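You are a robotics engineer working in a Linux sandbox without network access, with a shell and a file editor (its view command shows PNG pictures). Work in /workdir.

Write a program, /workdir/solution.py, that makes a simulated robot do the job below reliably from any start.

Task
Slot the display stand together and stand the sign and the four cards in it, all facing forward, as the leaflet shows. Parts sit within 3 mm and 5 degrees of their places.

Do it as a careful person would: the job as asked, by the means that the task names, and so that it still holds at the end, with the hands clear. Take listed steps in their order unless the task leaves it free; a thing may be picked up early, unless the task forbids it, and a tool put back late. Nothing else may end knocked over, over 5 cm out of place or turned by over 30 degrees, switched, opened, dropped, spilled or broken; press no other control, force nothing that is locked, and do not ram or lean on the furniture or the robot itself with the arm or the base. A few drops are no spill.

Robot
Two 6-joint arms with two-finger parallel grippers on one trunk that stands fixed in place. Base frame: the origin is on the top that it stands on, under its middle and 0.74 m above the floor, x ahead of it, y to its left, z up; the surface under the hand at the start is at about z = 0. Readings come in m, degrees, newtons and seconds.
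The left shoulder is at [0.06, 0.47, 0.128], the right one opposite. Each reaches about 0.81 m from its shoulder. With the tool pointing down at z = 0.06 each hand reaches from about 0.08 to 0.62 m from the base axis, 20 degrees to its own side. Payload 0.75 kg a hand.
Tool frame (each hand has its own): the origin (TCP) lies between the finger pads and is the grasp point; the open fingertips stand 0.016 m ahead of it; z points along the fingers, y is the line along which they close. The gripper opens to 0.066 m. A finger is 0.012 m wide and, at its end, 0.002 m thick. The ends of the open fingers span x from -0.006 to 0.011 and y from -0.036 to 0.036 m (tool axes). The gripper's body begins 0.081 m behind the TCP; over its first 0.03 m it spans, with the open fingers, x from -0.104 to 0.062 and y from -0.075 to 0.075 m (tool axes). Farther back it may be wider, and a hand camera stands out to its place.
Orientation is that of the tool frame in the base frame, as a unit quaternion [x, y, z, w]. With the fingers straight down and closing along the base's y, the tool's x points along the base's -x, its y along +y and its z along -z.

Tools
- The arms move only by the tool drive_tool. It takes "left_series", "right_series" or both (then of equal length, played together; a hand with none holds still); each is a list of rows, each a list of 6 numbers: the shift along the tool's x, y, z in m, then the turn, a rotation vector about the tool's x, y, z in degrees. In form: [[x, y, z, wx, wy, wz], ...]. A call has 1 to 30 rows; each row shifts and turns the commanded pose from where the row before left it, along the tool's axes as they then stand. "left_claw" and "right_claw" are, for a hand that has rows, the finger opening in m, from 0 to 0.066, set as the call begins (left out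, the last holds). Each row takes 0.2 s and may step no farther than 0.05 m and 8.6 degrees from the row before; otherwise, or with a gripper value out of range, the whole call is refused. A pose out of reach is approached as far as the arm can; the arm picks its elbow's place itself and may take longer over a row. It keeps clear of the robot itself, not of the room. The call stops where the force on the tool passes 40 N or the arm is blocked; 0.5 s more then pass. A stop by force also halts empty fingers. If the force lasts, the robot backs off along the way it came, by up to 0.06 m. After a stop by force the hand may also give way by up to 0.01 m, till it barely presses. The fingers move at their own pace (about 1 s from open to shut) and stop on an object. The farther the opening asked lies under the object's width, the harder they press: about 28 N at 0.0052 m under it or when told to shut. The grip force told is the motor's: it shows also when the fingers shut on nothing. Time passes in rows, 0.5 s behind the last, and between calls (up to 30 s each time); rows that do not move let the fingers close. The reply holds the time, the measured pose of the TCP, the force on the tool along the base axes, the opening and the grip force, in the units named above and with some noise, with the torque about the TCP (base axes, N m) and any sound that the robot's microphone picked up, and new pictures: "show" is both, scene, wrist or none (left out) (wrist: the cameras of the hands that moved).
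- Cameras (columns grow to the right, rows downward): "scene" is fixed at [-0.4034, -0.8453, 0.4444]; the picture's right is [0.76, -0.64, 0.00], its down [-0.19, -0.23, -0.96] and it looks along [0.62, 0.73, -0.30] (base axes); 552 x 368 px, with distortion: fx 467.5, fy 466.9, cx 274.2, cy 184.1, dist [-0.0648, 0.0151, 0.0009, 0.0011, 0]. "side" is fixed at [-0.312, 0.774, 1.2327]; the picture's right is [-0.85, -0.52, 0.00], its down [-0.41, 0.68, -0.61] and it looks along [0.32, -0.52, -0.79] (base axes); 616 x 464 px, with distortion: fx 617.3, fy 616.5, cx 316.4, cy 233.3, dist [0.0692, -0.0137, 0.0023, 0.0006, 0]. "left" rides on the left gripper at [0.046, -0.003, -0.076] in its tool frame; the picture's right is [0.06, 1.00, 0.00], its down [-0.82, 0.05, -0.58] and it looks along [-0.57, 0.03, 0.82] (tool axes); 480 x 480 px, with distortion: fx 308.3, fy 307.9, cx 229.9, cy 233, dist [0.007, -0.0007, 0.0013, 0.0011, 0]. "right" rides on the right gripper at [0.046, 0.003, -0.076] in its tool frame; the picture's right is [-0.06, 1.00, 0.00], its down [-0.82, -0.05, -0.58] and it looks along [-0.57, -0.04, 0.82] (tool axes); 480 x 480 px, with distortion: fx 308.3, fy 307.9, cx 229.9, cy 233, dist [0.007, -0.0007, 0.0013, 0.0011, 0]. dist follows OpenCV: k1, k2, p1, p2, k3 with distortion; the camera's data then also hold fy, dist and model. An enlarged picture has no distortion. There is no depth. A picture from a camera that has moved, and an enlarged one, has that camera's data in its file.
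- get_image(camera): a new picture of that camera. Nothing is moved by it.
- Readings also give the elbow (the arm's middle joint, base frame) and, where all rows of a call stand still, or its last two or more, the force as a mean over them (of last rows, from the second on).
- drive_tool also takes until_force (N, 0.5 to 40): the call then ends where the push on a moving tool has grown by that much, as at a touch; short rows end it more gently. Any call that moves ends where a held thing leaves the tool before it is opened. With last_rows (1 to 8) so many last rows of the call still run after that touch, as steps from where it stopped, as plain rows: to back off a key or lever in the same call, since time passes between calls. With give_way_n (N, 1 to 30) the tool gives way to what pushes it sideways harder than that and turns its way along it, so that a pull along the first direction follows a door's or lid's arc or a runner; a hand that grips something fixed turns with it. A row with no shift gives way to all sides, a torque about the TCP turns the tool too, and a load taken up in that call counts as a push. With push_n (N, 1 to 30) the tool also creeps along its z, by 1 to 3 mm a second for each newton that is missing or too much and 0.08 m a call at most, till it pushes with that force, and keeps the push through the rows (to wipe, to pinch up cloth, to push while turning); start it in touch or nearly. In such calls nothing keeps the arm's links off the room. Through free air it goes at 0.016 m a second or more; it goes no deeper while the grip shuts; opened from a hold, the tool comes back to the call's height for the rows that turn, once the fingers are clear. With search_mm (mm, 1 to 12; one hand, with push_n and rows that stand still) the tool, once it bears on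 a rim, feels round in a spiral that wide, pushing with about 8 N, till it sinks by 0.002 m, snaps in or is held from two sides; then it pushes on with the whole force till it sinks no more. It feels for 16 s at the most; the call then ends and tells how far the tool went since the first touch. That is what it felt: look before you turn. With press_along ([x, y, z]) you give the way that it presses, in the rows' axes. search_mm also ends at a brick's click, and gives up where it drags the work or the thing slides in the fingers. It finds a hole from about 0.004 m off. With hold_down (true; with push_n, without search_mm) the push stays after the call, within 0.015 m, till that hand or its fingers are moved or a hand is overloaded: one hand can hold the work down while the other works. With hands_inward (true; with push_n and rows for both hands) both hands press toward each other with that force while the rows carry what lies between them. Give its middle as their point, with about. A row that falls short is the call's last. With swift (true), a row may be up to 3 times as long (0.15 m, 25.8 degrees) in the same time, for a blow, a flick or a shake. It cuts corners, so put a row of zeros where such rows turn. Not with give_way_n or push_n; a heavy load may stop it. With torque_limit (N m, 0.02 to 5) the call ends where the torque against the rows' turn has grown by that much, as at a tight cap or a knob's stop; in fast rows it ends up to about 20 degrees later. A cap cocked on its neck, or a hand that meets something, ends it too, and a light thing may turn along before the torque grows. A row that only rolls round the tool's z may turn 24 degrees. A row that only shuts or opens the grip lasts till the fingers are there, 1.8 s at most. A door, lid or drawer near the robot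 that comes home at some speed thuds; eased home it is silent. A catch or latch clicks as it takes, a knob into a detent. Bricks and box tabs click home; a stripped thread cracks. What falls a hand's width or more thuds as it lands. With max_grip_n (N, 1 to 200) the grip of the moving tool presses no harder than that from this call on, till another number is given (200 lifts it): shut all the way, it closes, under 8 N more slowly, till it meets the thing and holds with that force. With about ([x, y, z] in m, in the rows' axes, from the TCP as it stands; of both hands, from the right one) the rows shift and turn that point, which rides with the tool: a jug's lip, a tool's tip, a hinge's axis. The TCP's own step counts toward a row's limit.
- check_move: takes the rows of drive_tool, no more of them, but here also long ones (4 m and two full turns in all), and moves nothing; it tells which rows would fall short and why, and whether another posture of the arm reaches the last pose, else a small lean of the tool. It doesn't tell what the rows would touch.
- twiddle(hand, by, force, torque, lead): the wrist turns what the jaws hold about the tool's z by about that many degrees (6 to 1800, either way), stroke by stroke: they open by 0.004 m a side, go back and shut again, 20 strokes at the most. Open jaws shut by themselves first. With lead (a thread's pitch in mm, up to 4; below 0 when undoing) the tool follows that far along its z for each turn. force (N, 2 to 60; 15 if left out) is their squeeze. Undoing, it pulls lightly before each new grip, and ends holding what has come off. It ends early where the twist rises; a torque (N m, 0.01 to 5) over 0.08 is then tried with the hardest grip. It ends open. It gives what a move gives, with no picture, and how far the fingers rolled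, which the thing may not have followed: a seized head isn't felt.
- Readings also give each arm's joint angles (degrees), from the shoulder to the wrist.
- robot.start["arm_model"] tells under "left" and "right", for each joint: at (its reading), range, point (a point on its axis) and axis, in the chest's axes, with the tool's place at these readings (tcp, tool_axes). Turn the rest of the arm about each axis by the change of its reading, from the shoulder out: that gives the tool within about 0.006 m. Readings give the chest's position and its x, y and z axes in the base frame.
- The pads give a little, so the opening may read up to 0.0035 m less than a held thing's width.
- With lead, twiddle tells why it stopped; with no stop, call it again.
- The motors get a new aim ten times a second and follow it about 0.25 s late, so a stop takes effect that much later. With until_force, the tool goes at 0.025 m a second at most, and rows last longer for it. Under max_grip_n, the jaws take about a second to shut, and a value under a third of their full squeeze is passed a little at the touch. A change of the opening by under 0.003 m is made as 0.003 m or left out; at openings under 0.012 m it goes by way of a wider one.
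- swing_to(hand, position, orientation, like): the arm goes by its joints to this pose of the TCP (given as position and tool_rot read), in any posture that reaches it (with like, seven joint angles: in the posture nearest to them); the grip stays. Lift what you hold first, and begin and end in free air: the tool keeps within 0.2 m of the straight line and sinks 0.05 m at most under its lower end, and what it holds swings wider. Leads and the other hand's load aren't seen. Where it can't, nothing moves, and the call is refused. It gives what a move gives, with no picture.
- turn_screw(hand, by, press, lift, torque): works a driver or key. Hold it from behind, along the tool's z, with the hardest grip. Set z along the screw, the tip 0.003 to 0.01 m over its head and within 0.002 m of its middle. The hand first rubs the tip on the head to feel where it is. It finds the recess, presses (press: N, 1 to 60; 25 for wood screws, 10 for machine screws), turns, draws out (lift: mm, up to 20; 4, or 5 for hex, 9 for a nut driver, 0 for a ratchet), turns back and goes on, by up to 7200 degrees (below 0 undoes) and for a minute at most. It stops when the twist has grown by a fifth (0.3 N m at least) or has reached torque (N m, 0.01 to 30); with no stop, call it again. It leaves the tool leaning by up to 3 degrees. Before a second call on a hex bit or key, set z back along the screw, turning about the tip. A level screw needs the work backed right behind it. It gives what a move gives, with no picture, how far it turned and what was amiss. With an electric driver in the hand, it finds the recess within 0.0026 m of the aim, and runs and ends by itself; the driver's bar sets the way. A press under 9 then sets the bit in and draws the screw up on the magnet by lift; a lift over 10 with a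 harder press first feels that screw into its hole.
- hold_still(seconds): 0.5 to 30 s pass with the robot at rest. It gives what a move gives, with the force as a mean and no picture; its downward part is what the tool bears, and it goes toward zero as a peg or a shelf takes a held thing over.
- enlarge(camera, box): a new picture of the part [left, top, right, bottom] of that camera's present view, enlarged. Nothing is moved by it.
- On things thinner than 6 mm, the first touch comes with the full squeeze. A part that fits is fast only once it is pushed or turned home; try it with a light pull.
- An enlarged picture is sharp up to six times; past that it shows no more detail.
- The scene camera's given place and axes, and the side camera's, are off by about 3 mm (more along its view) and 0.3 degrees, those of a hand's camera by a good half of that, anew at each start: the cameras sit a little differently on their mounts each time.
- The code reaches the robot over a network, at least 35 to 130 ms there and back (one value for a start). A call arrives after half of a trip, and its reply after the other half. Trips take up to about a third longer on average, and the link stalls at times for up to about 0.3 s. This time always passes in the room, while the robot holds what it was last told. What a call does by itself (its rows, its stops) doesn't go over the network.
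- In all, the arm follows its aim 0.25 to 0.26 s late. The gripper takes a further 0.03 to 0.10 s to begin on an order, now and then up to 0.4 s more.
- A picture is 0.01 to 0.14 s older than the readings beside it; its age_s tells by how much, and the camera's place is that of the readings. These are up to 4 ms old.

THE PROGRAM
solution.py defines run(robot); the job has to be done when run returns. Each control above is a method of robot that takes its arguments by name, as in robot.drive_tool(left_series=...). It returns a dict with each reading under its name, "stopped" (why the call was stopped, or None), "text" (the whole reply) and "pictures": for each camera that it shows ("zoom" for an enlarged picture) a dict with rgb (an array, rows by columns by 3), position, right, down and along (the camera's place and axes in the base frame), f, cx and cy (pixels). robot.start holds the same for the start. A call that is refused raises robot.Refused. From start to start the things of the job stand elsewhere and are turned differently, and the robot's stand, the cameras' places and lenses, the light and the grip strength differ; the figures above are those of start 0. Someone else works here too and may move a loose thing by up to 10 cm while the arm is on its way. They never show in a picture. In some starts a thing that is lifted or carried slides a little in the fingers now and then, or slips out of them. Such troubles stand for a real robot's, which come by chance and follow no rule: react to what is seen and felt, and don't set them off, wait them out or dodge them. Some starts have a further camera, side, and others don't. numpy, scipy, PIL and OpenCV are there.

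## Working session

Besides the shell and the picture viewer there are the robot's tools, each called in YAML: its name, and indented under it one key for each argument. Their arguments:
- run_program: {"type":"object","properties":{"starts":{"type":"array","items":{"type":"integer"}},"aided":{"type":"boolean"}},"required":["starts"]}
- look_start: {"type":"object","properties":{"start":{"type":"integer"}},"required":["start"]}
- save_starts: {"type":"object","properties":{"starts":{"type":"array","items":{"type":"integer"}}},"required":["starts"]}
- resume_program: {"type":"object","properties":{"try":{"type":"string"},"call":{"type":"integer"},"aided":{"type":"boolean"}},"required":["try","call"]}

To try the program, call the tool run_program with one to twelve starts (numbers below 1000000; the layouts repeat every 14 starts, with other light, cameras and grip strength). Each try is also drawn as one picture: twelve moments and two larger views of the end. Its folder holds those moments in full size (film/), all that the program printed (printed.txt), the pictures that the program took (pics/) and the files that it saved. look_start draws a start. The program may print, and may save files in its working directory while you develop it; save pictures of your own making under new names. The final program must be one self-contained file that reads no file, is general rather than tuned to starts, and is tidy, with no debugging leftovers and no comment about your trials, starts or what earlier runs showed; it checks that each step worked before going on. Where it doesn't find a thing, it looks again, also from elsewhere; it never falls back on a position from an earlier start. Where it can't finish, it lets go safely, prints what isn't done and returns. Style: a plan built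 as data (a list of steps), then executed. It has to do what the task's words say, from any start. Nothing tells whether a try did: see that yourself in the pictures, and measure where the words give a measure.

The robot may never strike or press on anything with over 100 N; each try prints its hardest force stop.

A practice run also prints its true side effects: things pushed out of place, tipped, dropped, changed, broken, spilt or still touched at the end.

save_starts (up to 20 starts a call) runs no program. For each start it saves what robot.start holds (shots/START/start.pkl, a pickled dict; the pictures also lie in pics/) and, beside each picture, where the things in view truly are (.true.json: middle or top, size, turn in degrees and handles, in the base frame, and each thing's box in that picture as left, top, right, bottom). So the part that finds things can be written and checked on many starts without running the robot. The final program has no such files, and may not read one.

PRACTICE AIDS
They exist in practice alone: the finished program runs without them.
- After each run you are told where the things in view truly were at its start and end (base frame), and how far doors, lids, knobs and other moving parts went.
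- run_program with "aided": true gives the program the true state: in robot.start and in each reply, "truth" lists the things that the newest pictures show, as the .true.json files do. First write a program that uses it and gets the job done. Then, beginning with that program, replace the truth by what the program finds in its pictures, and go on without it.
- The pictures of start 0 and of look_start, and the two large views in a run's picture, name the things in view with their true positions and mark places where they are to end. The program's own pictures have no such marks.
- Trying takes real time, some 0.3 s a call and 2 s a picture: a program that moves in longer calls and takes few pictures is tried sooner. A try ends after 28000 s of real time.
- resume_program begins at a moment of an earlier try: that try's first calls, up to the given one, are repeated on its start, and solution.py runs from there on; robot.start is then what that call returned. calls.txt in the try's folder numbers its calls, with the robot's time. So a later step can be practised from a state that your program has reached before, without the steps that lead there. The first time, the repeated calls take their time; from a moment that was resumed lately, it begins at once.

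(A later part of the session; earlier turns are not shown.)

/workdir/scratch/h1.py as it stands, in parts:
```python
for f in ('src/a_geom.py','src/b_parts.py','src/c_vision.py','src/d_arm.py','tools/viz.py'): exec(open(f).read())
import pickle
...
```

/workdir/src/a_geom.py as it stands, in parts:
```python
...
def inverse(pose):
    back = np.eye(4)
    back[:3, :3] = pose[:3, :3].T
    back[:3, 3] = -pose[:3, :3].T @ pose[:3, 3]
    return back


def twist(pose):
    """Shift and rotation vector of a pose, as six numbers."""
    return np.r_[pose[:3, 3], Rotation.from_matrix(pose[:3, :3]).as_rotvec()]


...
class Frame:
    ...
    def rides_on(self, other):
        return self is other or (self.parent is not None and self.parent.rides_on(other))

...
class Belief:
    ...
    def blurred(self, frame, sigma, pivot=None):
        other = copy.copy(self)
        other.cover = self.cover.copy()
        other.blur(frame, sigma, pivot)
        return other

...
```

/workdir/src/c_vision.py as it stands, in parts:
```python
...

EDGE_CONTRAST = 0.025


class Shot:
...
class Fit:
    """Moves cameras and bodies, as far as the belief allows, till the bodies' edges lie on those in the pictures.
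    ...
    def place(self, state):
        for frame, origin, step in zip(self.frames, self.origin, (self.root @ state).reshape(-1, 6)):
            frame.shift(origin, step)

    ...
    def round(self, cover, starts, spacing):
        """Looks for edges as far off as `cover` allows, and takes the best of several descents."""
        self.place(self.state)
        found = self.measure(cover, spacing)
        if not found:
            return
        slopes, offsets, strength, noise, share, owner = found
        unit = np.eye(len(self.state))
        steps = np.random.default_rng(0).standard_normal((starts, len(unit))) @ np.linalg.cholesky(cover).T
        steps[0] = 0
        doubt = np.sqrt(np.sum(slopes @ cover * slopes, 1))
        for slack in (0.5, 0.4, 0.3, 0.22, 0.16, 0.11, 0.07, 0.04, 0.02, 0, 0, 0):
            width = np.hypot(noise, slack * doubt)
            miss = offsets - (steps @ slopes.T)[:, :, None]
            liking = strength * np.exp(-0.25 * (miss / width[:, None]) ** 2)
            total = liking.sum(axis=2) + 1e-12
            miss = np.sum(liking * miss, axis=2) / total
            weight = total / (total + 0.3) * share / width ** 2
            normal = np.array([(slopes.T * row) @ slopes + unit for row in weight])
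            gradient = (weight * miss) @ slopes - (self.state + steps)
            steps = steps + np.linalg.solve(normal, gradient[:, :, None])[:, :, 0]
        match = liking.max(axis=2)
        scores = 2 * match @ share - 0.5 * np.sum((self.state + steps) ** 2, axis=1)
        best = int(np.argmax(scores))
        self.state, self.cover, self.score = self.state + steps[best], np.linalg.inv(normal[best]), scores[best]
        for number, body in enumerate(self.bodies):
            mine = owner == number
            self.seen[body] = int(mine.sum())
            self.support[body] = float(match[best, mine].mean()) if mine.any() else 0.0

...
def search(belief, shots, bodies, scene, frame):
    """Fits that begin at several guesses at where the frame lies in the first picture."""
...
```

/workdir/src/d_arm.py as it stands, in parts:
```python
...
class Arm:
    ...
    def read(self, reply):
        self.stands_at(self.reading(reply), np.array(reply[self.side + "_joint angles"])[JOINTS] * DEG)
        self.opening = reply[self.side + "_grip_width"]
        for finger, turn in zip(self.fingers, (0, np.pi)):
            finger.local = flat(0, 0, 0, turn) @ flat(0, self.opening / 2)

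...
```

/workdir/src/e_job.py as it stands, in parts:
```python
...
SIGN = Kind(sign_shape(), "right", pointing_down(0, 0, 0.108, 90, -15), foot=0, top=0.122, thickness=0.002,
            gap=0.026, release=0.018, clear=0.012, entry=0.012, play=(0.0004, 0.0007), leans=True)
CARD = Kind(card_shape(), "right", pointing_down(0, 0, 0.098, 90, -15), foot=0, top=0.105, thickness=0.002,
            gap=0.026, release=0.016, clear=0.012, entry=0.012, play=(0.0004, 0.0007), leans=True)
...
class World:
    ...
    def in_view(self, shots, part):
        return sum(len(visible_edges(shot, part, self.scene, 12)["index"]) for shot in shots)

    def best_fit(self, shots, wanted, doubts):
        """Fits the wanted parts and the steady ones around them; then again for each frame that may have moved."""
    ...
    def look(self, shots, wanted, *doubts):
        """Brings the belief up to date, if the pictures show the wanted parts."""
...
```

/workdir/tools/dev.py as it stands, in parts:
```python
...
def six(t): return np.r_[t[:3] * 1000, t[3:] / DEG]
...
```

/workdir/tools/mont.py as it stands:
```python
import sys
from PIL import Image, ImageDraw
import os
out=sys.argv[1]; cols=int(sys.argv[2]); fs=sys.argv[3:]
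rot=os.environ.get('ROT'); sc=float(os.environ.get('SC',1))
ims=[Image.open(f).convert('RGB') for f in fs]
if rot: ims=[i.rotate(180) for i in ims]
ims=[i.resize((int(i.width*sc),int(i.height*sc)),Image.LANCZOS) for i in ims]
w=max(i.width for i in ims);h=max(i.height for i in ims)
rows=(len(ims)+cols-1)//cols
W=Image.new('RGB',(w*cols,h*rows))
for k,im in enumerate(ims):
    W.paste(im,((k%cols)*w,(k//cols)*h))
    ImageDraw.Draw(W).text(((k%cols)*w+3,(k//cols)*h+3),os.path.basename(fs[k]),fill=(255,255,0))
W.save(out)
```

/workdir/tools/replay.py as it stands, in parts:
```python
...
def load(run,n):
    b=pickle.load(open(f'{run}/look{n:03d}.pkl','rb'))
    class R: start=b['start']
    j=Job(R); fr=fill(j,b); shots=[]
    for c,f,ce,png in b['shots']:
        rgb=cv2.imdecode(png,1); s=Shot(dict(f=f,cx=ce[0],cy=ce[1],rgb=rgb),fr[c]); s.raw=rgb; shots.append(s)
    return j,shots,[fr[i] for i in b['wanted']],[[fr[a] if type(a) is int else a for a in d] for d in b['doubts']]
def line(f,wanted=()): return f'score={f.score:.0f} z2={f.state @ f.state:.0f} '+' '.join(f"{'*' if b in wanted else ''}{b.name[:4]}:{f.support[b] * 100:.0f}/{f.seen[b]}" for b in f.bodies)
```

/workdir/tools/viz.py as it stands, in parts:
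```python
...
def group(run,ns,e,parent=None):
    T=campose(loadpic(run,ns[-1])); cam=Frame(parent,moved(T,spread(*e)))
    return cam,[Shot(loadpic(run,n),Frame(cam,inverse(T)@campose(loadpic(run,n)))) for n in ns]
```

View /workdir/scratch/m.png

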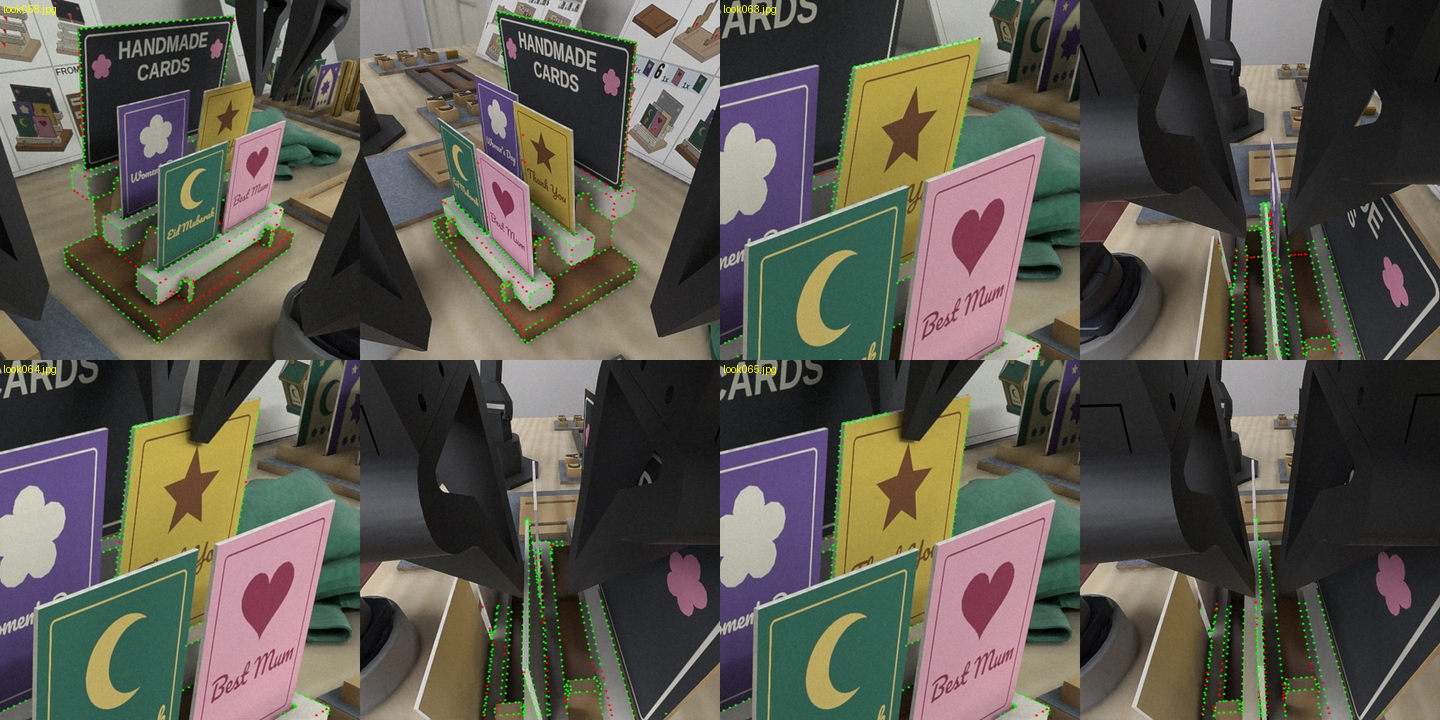

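```bash
cd /workdir; python3 - <<'E'
import glob,re
for d in sorted(glob.glob('runs/01[0-9]_start*')):
    try: L=open(d+'/log.txt').read().split('\n')
    except: continue
    name=None; first=True; out=[]
    for l in L:
        m=re.search(r'===== (.*)',l)
        if m and 'FIND' not in l: name=m.group(1); first=True
        m=re.search(r'inhand (\[.*\])',l)
        if m and first:
            v=eval(m.group(1)); first=False
            if abs(v[2])>4.5 or abs(v[3])>3 or abs(v[4])>3: out.append((name,v))
        if 'left the tool' in l: out.append((name,'OUT'))
    if out: print(d[5:],out)
E
```

```text
Traceback (most recent call last):
  File "<stdin>", line 11, in <module>
  File "<string>", line 1
    [-0.95  0.23  2.34 -0.23  0.29  0.02]
     ^^^^^^^^^^^
SyntaxError: invalid syntax. Perhaps you forgot a comma?
```

```bash
cd /workdir; python3 - <<'E'
import glob,re
for d in sorted(glob.glob('runs/01[0-9]_start*')):
    try: L=open(d+'/log.txt').read().split('\n')
    except: continue
    name=None; first=True; out=[]
    for l in L:
        m=re.search(r'===== (.*)',l)
        if m and 'FIND' not in l: name=m.group(1); first=True
        m=re.search(r'inhand \[(.*)\]',l)
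        if m and first:
            v=[round(float(x)) for x in m.group(1).replace(',',' ').split()]; first=False
            if abs(v[2])>4.5 or abs(v[3])>3 or abs(v[4])>3: out.append((name,v))
        if 'left the tool' in l: out.append((name,'OUT'))
    if out: print(d[5:],str(out).replace("'",''))
E
ls runs | grep "start5$\|start16$\|start14$"
```

```text
010_start3 [(green card, [0, -2, -5, -1, 0, -1])]
012_start5 [(front ledge, OUT), (front ledge, OUT)]
012_start6 [(left cheek, [3, -1, -5, -1, -3, 0])]
014_start16 [(top ledge, OUT), (top ledge, OUT)]
015_start22 [(sign, [0, -1, -6, 0, 0, 0])]
019_start32 [(green card, [0, -1, -6, 0, 0, 0])]
019_start33 [(top ledge, [0, -1, -16, -1, 1, 0])]
019_start36 [(yellow card, [1, -2, 14, -1, -1, -1])]
019_start39 [(right cheek, [1, 0, -6, 0, -1, 0])]
004_start5
012_start5
014_start14
014_start16
```

```bash
cd /workdir; for r in 012_start5 014_start16; do echo "## $r"; grep -B7 -m1 "STOPPED" runs/$r/log.txt | cut -c1-170; done; echo; awk '/===== top ledge/{f=1} /===== sign/{f=0} f' runs/019_start33/log.txt | grep -v line_up | cut -c1-150 | head -34;  echo; awk '/===== yellow/{f=1} /===== green/{f=0} f' runs/019_start36/log.txt | grep "look\|offset\|enter" | cut -c1-150 | head -24
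```

```text
## 012_start5
[79]   move left [ 110.24  239.55   66.35] err [-0.97 -0.98 -1.30 -0.09 -0.23 -0.11]
[80] look18 OK 0.1s z2=8 plinth:0.86/45 cheek:0.66/14 cheek:0.66/47 *ledge:0.56/164 ledge:0.82/116
[80]      moved [ 0.75  0.11  0.09  0.29 -0.14 -0.11]
[81]   move left [ 109.96  239.49   54.38] err [-0.45 -0.63 -0.32  0.14  0.05  0.01]
[82]   move left [ 109.96  239.49   29.38] err [-0.35 -0.20 -0.03  0.19 -0.09 -0.12]
[83]   grip 0 0.0246 28.4
[84]   move left [ 109.81  239.17   54.19] err [ 1.07  0.48  1.44 -0.03  0.46 -0.03]
[85] STOPPED stopped in row 4 (left hand): the held thing left the tool; the commanded pose is now the measured one
## 014_start16
[141] ===== top ledge
[144]   move left [5.9, 250.9, 66.2] err [-0.4, -0.4, 0.7, -0.2, -0.2, 0.2]
[145] look28 OK 0.8s z2=2 plin:72/40 chee:63/7 chee:68/24 ledg:64/58 *ledg:70/164 mv [0.5, 0.5, -0.3, 0.3, -0.1, 0.0]
[146]   move left [6.0, 250.9, 54.2] err [0.7, -0.8, -0.0, 0.1, -0.0, -0.2]
[148]   move left [6.0, 250.9, 28.2] err [0.1, 1.1, 0.5, -0.3, 0.2, -0.1]
[149]   grip 0 0.0243 32.7
[150]   move left [6.3, 251.2, 52.6] err [0.6, -1.0, 1.6, -0.2, 0.4, 0.3]
[151] STOPPED stopped in row 4 (left hand): the held thing left the tool; the commanded pose is now the measured one

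[132] ===== top ledge
[133]   move left [0.4, 261.7, 66.5] err [2.0, -0.9, 1.0, -0.1, 0.4, 0.1]
[134] look28 OK 0.8s z2=1 plin:77/11 *ledg:66/167 mv [-0.1, 0.5, 0.1, 0.2, -0.1, -0.0]
[135]   move left [0.3, 261.8, 54.5] err [0.3, -0.5, 0.5, 0.1, 0.2, 0.0]
[136]   move left [0.3, 261.8, 28.5] err [0.8, 0.3, -0.5, 0.1, 0.3, 0.1]
[137]   grip 0 0.0242 33.2
[138]   move left [1.4, 261.9, 53.7] err [1.2, 0.0, 2.3, -0.0, 0.7, 0.1]
[139]   move left [207.0, -3.2, 143.2] err [0.6, -1.9, 0.6, -0.0, 0.2, 0.8]
[141] look29 OK 3.2s z2=9 WIDE plin:57/43 chee:55/70 chee:56/72 ledg:67/155 *ledg:67/256 *ledg:66/337 mv [0.1, -0.4, -16.5, -1.0, 0.4, -0.3]
[141]   offset [-14.2, 6.7, 19.3, -0.8, 0.3, -1.1] inhand [-0.1, -0.8, -16.4, -1.1, 0.7, -0.3]
[142]   move left [218.1, -8.8, 147.4] err [-0.7, 0.7, -0.8, -0.0, -0.0, -0.1]
[143]   move left [219.1, -8.8, 134.4] err [-0.1, 0.5, 2.0, -0.3, -0.1, -0.0]
[145] look30 OK 1.5s z2=1 plin:69/17 chee:69/72 chee:64/43 ledg:70/114 *ledg:74/270 *ledg:67/356 mv [-0.2, -0.2, 0.2, -0.0, 0.1, -0.0]
[145]   offset [0.2, 0.0, 9.3, -0.2, -0.3, -0.0] inhand [-0.2, -0.8, -16.3, -1.1, 0.7, -0.2]
[147]   lower [-0.1, -0.5, 0.1, 0.5, 0.1, -0.2] goal z 89.0
[151]   lower [-0.0, -0.1, 0.0, 0.8, 0.1, -0.0] goal z 88.0
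[154] look31 OK 1.6s z2=3 plin:42/31 chee:69/79 chee:66/38 ledg:72/115 *ledg:74/272 *ledg:66/342 mv [0.3, 0.1, 0.0, -0.3, -0.1, -0.0]
[154]   offset [-0.7, -1.3, 4.0, -1.1, -0.3, -0.1] inhand [-0.1, -0.8, -16.1, -1.3, 0.6, -0.2]
[154]   enter False
[155]   move left [218.2, -9.0, 147.1] err [0.1, 0.2, 0.9, 0.1, -0.2, 0.1]
[156]   move left [219.2, -9.0, 134.1] err [-0.6, 0.6, -0.9, -0.0, -0.3, -0.3]
[158] look32 OK 1.6s z2=2 plin:68/17 chee:69/75 chee:66/42 ledg:70/118 *ledg:74/268 *ledg:68/360 mv [-0.1, -0.2, -0.2, -0.0, -0.1, -0.0]
[158]   offset [0.2, -0.7, 11.9, -0.3, -0.2, 0.1] inhand [-0.1, -0.9, -16.2, -1.4, 0.5, -0.2]
[162]   lower [-0.1, 0.6, -0.5, 1.2, 0.3, -0.0] goal z 89.0
[165] look33 OK 1.4s z2=4 plin:57/21 chee:67/78 chee:61/40 ledg:69/119 *ledg:73/276 *ledg:67/345 mv [-0.0, -0.1, 0.1, -0.3, -0.1, -0.0]
[165]   offset [-0.3, -1.7, 4.8, -0.8, -0.4, -0.2] inhand [-0.1, -1.0, -16.1, -1.6, 0.5, -0.2]
[165]   enter False
[166]   move left [218.3, -8.8, 147.2] err [-1.7, 0.5, 0.1, 0.0, -0.4, -0.1]
[167]   move left [219.3, -8.7, 134.2] err [-0.7, 0.0, -0.4, -0.2, -0.2, 0.0]
[169] look34 OK 1.6s z2=2 plin:65/17 chee:65/74 chee:66/40 ledg:71/115 *ledg:73/269 *ledg:68/360 mv [-0.0, 0.1, -0.0, -0.0, -0.0, 0.0]
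[169]   offset [-0.3, -0.7, 11.8, -0.3, -0.3, 0.1] inhand [-0.0, -1.0, -16.2, -1.6, 0.4, -0.2]
[171]   lower [2.3, 0.6, 6.2, 0.4, -0.5, -0.0] goal z 89.0
[178]   lower [-0.6, 1.3, -1.1, 1.1, 0.4, -0.2] goal z 88.0
[181] look35 OK 1.4s z2=15 WIDE plin:27/31 chee:60/78 chee:63/35 ledg:70/119 *ledg:72/274 *ledg:69/346 mv [0.4, -0.5, 0.7, -1.2, -0.9, 0.1]

[235] look47 OK 1.2s z2=7 WIDE plin:57/52 chee:60/30 chee:49/23 ledg:66/86 ledg:68/57 ledg:68/17 *yell:89/39 pink:86/21 mv [-3.8, -0.6, 0.8, 0.1, 0.0,
[242] look48 OK 1.5s z2=8 WIDE plin:45/24 chee:53/65 ledg:64/114 *ledg:61/184 ledg:63/72 *yell:72/140 mv [1.2, -1.2, 14.1, -0.6, -0.7, -0.6]
[242]   offset [-10.8, -6.0, 50.0, -2.1, -1.0, -0.4] inhand [1.2, -2.0, 14.3, -0.6, -0.8, -0.6]
[249] look49 OK 1.5s z2=32 WIDE plin:79/17 chee:43/48 ledg:50/115 *ledg:50/143 ledg:74/59 *yell:72/140 mv [0.0, -0.6, -12.4, 0.4, 1.0, -0.2]
[249]   offset [0.4, 0.5, 12.7, -1.3, 0.8, -0.2] inhand [0.4, -3.0, 2.9, -0.5, 0.1, -0.8]
[268] look50 OK 1.0s z2=8 WIDE plin:61/16 chee:41/59 ledg:52/121 *ledg:68/123 ledg:71/60 *yell:74/148 mv [0.6, 4.4, 0.1, 3.1, -0.2, 0.1]
[268]   offset [-0.6, 4.0, 11.3, 1.7, 1.1, 0.1] inhand [0.3, 0.4, 3.1, 2.5, 0.0, -0.8]
[268]   enter False
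[275] look51 OK 1.2s z2=20 WIDE plin:65/15 chee:69/67 ledg:59/124 *ledg:74/128 ledg:69/59 *yell:70/145 mv [-1.2, 3.6, -0.5, 1.3, -0.3, 0.2]
[275]   offset [-0.4, 3.8, 12.0, -1.2, -0.2, 0.5] inhand [0.8, 5.0, 1.8, 4.1, -0.3, -0.4]
[295] look52 OK 1.2s z2=28 WIDE plin:64/23 chee:60/74 ledg:57/118 *ledg:73/136 ledg:67/58 *yell:72/142 mv [-0.9, 6.0, 1.2, 4.2, 0.5, 0.2]
[295]   offset [-0.2, 4.4, 10.3, 2.1, 0.3, 0.0] inhand [0.3, 11.1, 3.2, 8.0, 0.0, -0.2]
[295]   enter False
[300] look53 OK 1.2s z2=12 plin:59/30 chee:66/67 ledg:55/116 *ledg:72/147 ledg:64/61 *yell:78/142 mv [-0.1, 1.0, 0.0, 0.2, -0.3, 0.1]
[300]   offset [-1.7, 1.0, 17.6, -2.4, -0.2, 0.0] inhand [0.6, 11.3, 3.7, 8.2, -0.2, -0.2]
[306] look54 OK 0.9s z2=11 plin:58/31 chee:61/77 ledg:56/115 *ledg:62/143 ledg:68/60 *yell:75/115 mv [0.4, -0.6, -0.6, 0.1, 0.2, -0.1]
[306]   offset [-0.4, -1.0, 0.3, -1.7, 0.5, -0.2] inhand [0.7, 11.4, 3.9, 8.2, -0.2, -0.4]
[306]   enter True
[311] look55 OK 0.3s z2=9 plin:54/27 chee:64/68 chee:55/10 ledg:59/117 *ledg:60/164 ledg:70/58 *yell:68/160 mv [-0.5, -0.9, -0.8, 0.3, 0.4, -0.1]
[311]   offset [-0.8, -0.0, -0.6, 0.3, 0.4, 0.0]
```

```bash
cd /workdir; awk '/===== purple/{f=1} /===== green/{f=0} f' runs/019_start36/log.txt | grep "look4[1-9]\|move\|grip" | cut -c1-190 | head -24; SC=0.75 python3 tools/mont.py scratch/m.png 2 runs/019_start36/look0{42,43,47,48,49,50}.jpg
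```

```text
[212]   move right [-6.2, -297.5, 149.1] err [2.6, -0.4, 1.5, 0.2, 0.7, -0.3]
[213] look42 OK 2.1s z2=14 WIDE plin:61/25 chee:52/16 chee:54/22 ledg:63/38 ledg:60/36 ledg:58/11 yell:49/21 gree:75/28 pink:60/24 *purp:53/50 mv [-0.8, 9.0, 1.2, 0.3, -0.2, 2.9]
[214]   move right [-6.7, -291.6, 137.6] err [1.0, 0.3, 0.4, 0.1, 0.0, 0.1]
[215]   move right [-6.7, -291.6, 106.6] err [0.3, -1.0, 0.6, 0.1, 0.2, 0.4]
[216]   grip 0 0.0008 32.9
[217]   move right [-5.6, -290.8, 130.5] err [0.7, -0.3, -1.0, 0.1, 0.5, -0.1]
[218]   move right [138.5, 22.1, 199.3] err [-0.3, 0.6, -0.2, 0.3, 0.2, 0.1]
[220] look43 OK 1.9s z2=11 WIDE plin:66/30 chee:72/48 chee:63/93 ledg:66/136 *ledg:65/243 ledg:61/113 *purp:82/144 mv [1.4, -8.1, 2.2, -0.2, -0.3, -0.4]
[221]   move right [149.0, 36.2, 186.1] err [-0.2, -0.8, -0.7, 0.1, -0.2, 0.0]
[222]   move right [149.9, 36.2, 181.1] err [-0.4, -0.2, -0.3, -0.1, -0.1, 0.1]
[224] look44 OK 1.4s z2=6 plin:64/35 chee:79/38 chee:65/85 ledg:62/113 *ledg:66/221 ledg:65/117 *purp:79/151 mv [-0.2, 0.1, 0.1, 0.1, 0.0, -0.0]
[228] look45 OK 1.4s z2=6 plin:59/37 chee:71/32 chee:66/89 ledg:58/106 *ledg:68/206 ledg:67/136 *purp:81/128 mv [0.0, -0.1, 0.5, -0.0, -0.0, 0.0]
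[229]   grip 0.0065 0.0073 0.1
[230]   grip 0.016 0.0161 0.0
[231]   move right [150.1, 35.5, 214.5] err [0.2, -0.4, -0.1, 0.3, -0.3, 0.2]
[233] look46 OK 0.4s z2=4 plin:62/30 chee:72/27 chee:69/86 ledg:66/86 *ledg:72/188 ledg:67/118 *purp:80/159 mv [0.5, 0.1, -0.1, -0.3, -0.2, -0.1]
[234]   move right [69.9, -195.9, 149.1] err [0.4, 0.1, 1.3, 0.2, 0.2, -0.1]
[235] look47 OK 1.2s z2=7 WIDE plin:57/52 chee:60/30 chee:49/23 ledg:66/86 ledg:68/57 ledg:68/17 *yell:89/39 pink:86/21 mv [-3.8, -0.6, 0.8, 0.1, 0.0, 0.9]
[236]   move right [67.2, -195.8, 137.2] err [0.6, -0.5, 0.0, -0.1, 0.3, 0.3]
[237]   move right [67.2, -195.8, 106.2] err [0.4, -0.3, 0.1, 0.1, 0.1, 0.3]
[238]   grip 0 0.0008 33.0
[239]   move right [68.7, -195.9, 130.4] err [-0.4, 0.2, -1.8, 0.5, -0.2, 0.5]
[240]   move right [139.1, -52.3, 199.8] err [-0.2, 0.2, -0.3, 0.2, -0.4, -0.2]
[242] look48 OK 1.5s z2=8 WIDE plin:45/24 chee:53/65 ledg:64/114 *ledg:61/184 ledg:63/72 *yell:72/140 mv [1.2, -1.2, 14.1, -0.6, -0.7, -0.6]
```

View /workdir/scratch/m.png

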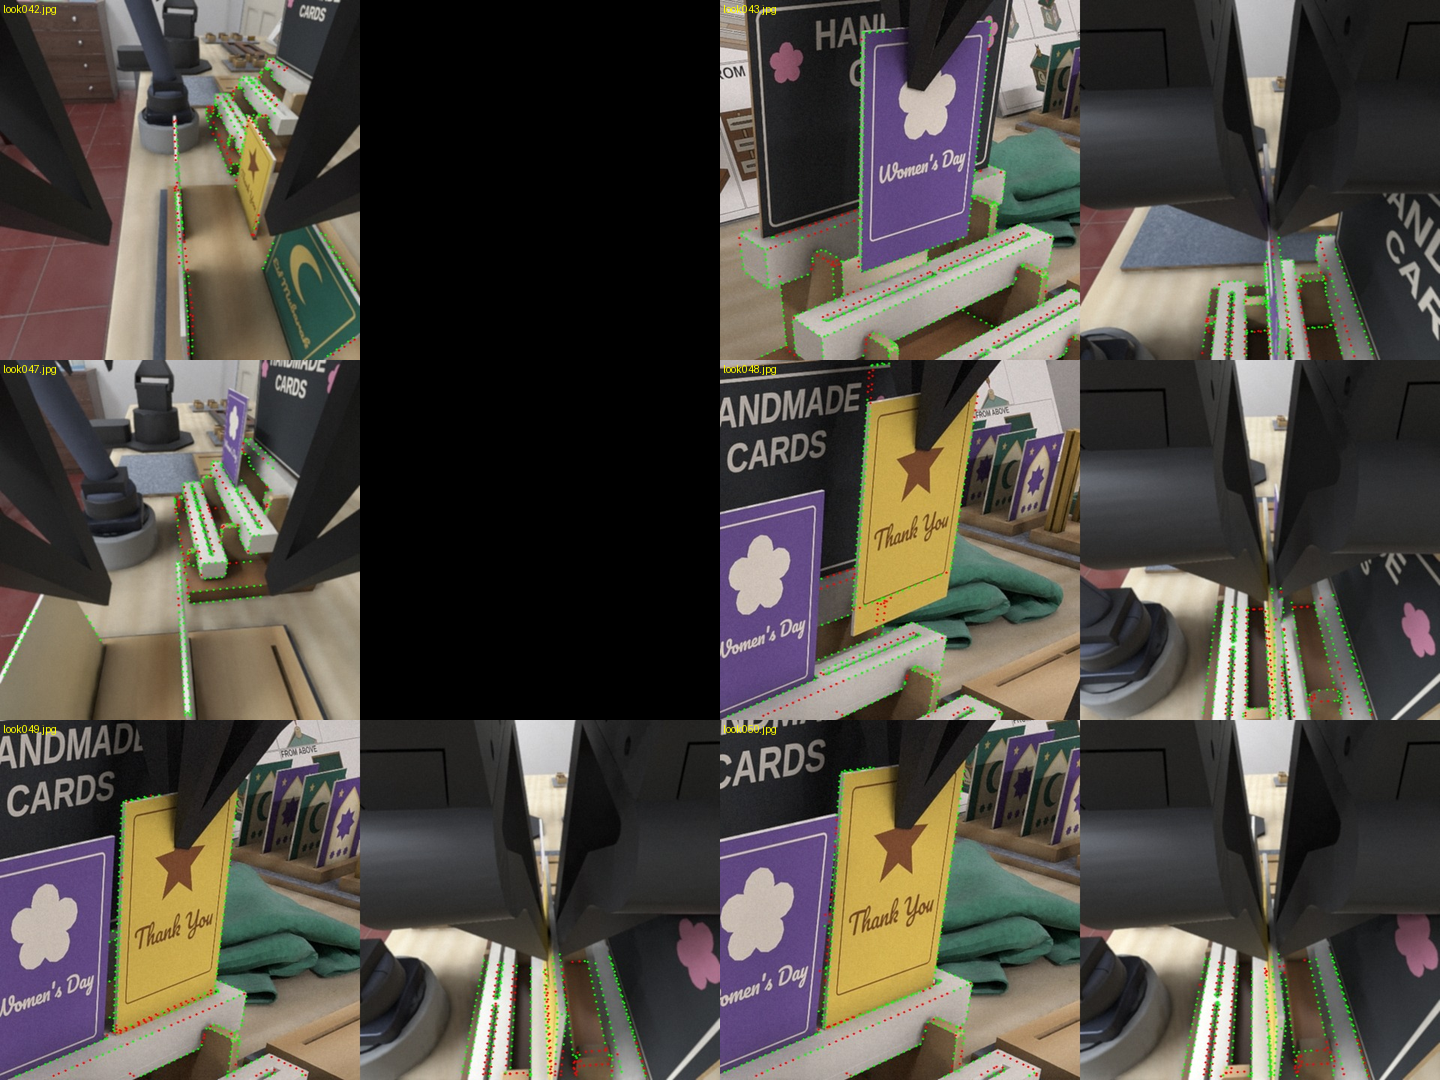

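```bash
cd /workdir; cat > scratch/t1.py <<'E'
exec(open('/workdir/tools/replay.py').read())
run,n=sys.argv[1],int(sys.argv[2])
j,shots,wanted,doubts=load(run,n); w=j.world
steady=[p for p in w.found if p.shape not in (SIGN.shape,CARD.shape) or not p.rides_on(w.plinth)]
bodies=[p for p in w.parts if p in wanted or p in steady and w.in_view(shots,p)>8]
def show(tag,f):
    a=wanted[0].local.copy(); f.place(f.state); d=six(twist(inverse(a)@wanted[0].local)); f.place(0*f.state)
    print(tag,line(f,wanted),d.round(1))
for s in (24,24*4): show(f'narrow{s}',Fit(w.belief,shots,bodies,w.scene).run(s))
for fr,*d in doubts:
    for f in search(w.belief.blurred(fr,*d),shots,bodies,w.scene,fr): show('wide',f)
E
python3 scratch/t1.py runs/019_start36 48; python3 scratch/t1.py runs/019_start36 42
```

```text
narrow24 score=318 z2=8 plin:44/25 chee:62/53 ledg:62/112 *ledg:59/173 ledg:64/69 *yell:84/128 [-0.60  1.20  0.80 -0.00 -0.50 -0.20]
narrow96 score=318 z2=8 plin:44/25 chee:62/53 ledg:62/112 *ledg:59/173 ledg:64/69 *yell:84/128 [-0.60  1.20  0.80 -0.00 -0.50 -0.20]
wide score=319 z2=7 plin:44/25 chee:62/53 ledg:62/114 *ledg:59/173 ledg:64/69 *yell:84/127 [-0.60  1.30  1.00 -0.10 -0.50 -0.20]
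wide score=325 z2=8 plin:45/24 chee:53/65 ledg:64/114 *ledg:61/184 ledg:63/72 *yell:72/140 [ 1.20 -1.80 13.40 -0.50 -0.80 -0.60]
narrow24 score=173 z2=21 plin:60/25 chee:52/16 chee:54/22 ledg:63/38 ledg:60/36 ledg:58/11 yell:49/21 gree:75/28 pink:45/24 *purp:58/41 [ 1.30 -0.80 -0.30  0.00 -0.30 -0.30]
narrow96 score=174 z2=13 plin:58/25 chee:47/15 chee:52/24 ledg:67/39 ledg:58/36 ledg:57/11 yell:50/23 gree:63/25 pink:54/23 *purp:61/41 [ 0.50  0.50  0.50 -0.00 -0.10 -0.10]
wide score=181 z2=19 plin:59/25 chee:52/16 chee:55/22 ledg:64/37 ledg:60/35 ledg:58/11 yell:53/21 gree:76/28 pink:49/28 *purp:67/41 [ 2.80  5.70 -0.30 -0.10 -0.80 -0.40]
wide score=179 z2=18 plin:59/25 chee:52/16 chee:55/22 ledg:63/38 ledg:60/35 ledg:58/11 yell:53/21 gree:76/28 pink:49/28 *purp:62/41 [ 2.70  5.70 -0.30 -0.10 -0.70 -0.40]
wide score=180 z2=15 plin:60/25 chee:50/16 chee:54/22 ledg:63/38 ledg:60/35 ledg:58/11 yell:52/21 gree:76/28 pink:49/28 *purp:59/42 [ 3.00  4.20  0.10 -0.00 -0.80 -0.30]
wide score=179 z2=18 plin:59/25 chee:52/16 chee:55/22 ledg:64/37 ledg:60/35 ledg:58/11 yell:53/21 gree:76/28 pink:49/28 *purp:62/41 [ 2.70  5.70 -0.30 -0.10 -0.70 -0.40]
wide score=183 z2=14 plin:61/25 chee:52/16 chee:54/22 ledg:63/38 ledg:60/36 ledg:58/11 yell:49/21 gree:75/28 pink:60/24 *purp:53/50 [ 0.60  5.80  0.40  0.00 -0.10  2.80]
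wide score=181 z2=12 plin:60/25 chee:50/16 chee:54/22 ledg:63/38 ledg:60/36 ledg:58/11 yell:51/21 gree:76/27 pink:50/29 *purp:52/49 [-3.60  3.40  0.00  0.00  0.50  0.10]
wide score=173 z2=15 plin:58/25 chee:49/16 chee:51/22 ledg:68/39 ledg:59/36 ledg:58/11 yell:52/23 gree:63/25 pink:46/30 *purp:44/52 [-8.20  5.30  0.20  0.00  0.40 -0.10]
wide score=174 z2=15 plin:60/25 chee:51/16 chee:54/22 ledg:63/38 ledg:60/36 ledg:58/11 yell:51/21 gree:76/27 pink:50/29 *purp:36/50 [-6.40  3.30  0.10  0.00  0.50 -4.20]
```

```bash
cd /workdir; python3 - <<'E'
p='src/c_vision.py'; s=open(p).read()
s=s.replace("EDGE_CONTRAST = 0.025\n","EDGE_CONTRAST = 0.025\nCHANCE_MATCH = 0.4\n")
s=s.replace("scores = 2 * match @ share - 0.5","scores = 2 * (match - CHANCE_MATCH) @ share - 0.5")
open(p,'w').write(s)
E
cat > scratch/t2.py <<'E'
exec(open('/workdir/tools/replay.py').read())
import os
jobs=[]
for d in sorted(glob.glob('/workdir/runs/019_start*')):
    for l in open(d+'/log.txt'):
        m=re.match(r'\[(\d+)\] look(\d+) OK.*WIDE.*mv (\[.*\])',l)
        if m and int(m.group(1))>14: jobs.append((d,int(m.group(2)),m.group(3)))
k=int(sys.argv[1])
for d,n,old in jobs[k::2]:
    j,shots,wanted,doubts=load(d,n); w=j.world
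    prior=inverse(shots[0].camera.pose)@wanted[0].pose
    f=w.best_fit(shots,wanted,doubts); f.place(f.state)
    mv=six(twist(inverse(prior)@inverse(shots[0].camera.pose)@wanted[0].pose)).round(1)
    o=np.array(eval(old))
    if np.abs(mv-o).max()>1 or np.abs(o).max()>3: print(d[-2:],n,wanted[0].name[:6],len(shots),'WIDE' if f.belief is not w.belief else 'narrow',old.replace(' ',''),'->',str(mv.tolist()).replace(' ',''),round(f.support[wanted[0]],2))
E
export OMP_NUM_THREADS=1; (python3 scratch/t2.py 0 > scratch/o0.txt &  python3 scratch/t2.py 1 > scratch/o1.txt; wait); cat scratch/o0.txt scratch/o1.txt | sort
```

```text
32 49 green  2 WIDE [0.1,-0.5,-8.2,0.1,-0.2,0.2] -> [0.1,-0.5,-8.2,0.1,-0.2,0.2] 0.75
32 56 pink c 2 WIDE [1.2,3.9,-0.4,2.9,-0.7,-0.3] -> [1.2,3.9,-0.4,2.9,-0.7,-0.3] 0.88
33 29 ledge 2 WIDE [0.1,-0.4,-16.5,-1.0,0.4,-0.3] -> [0.1,-0.4,-16.5,-1.0,0.4,-0.3] 0.66
33 50 yellow 2 narrow [-0.5,0.8,-3.4,0.3,0.1,0.1] -> [-0.3,0.4,-3.7,0.1,-0.0,0.0] 0.8
34 38 sign 2 narrow [0.6,-0.2,-3.8,-0.0,-0.4,-0.1] -> [-0.0,0.1,0.2,0.0,-0.0,0.0] 0.76
34 39 sign 2 WIDE [-0.3,0.5,4.0,0.1,-0.0,0.2] -> [-0.3,0.5,4.0,0.1,-0.0,0.2] 0.77
35 33 sign 1 narrow [3.1,0.1,0.0,0.1,0.0,-0.4] -> [1.7,-0.6,0.0,0.1,-0.2,-0.3] 0.76
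36 38 sign 2 WIDE [1.2,2.4,4.6,-0.2,0.2,0.3] -> [1.2,2.4,4.6,-0.2,0.2,0.3] 0.75
36 42 purple 1 WIDE [-0.8,9.0,1.2,0.3,-0.2,2.9] -> [2.3,9.0,-0.7,0.2,-1.2,-0.3] 0.67
36 43 purple 2 WIDE [1.4,-8.1,2.2,-0.2,-0.3,-0.4] -> [1.4,-8.1,2.2,-0.2,-0.3,-0.4] 0.82
36 47 yellow 1 WIDE [-3.8,-0.6,0.8,0.1,0.0,0.9] -> [-3.8,-0.6,0.8,0.1,0.0,0.9] 0.89
36 48 yellow 2 narrow [1.2,-1.2,14.1,-0.6,-0.7,-0.6] -> [-1.1,1.8,1.3,-0.2,-0.4,-0.2] 0.84
36 49 yellow 2 WIDE [0.0,-0.6,-12.4,0.4,1.0,-0.2] -> [0.0,-0.6,-12.4,0.4,1.0,-0.2] 0.72
36 50 yellow 2 WIDE [0.6,4.4,0.1,3.1,-0.2,0.1] -> [0.6,4.4,0.1,3.1,-0.2,0.1] 0.74
36 51 yellow 2 WIDE [-1.2,3.6,-0.5,1.3,-0.3,0.2] -> [-1.2,3.6,-0.5,1.3,-0.3,0.2] 0.7
36 52 yellow 2 WIDE [-0.9,6.0,1.2,4.2,0.5,0.2] -> [-0.9,6.0,1.2,4.2,0.5,0.2] 0.72
37 48 yellow 2 WIDE [0.5,4.2,0.3,2.9,-0.1,-0.0] -> [0.5,4.2,0.3,2.9,-0.1,-0.0] 0.88
38 19 ledge 1 WIDE [25.1,18.2,0.9,0.0,0.2,-0.8] -> [25.1,18.2,0.9,0.0,0.2,-0.8] 0.76
39 9 cheek 2 WIDE [0.6,0.7,-5.1,-0.1,-1.0,0.0] -> [0.6,0.7,-5.1,-0.1,-1.0,0.0] 0.76
40 46 yellow 2 WIDE [0.4,3.2,0.1,2.5,-0.1,-0.0] -> [0.4,3.2,0.1,2.5,-0.1,-0.0] 0.83
41 33 sign 1 WIDE [0.4,-3.2,-0.3,-0.3,0.1,-0.1] -> [0.4,-3.2,-0.3,-0.3,0.1,-0.1] 0.71
```

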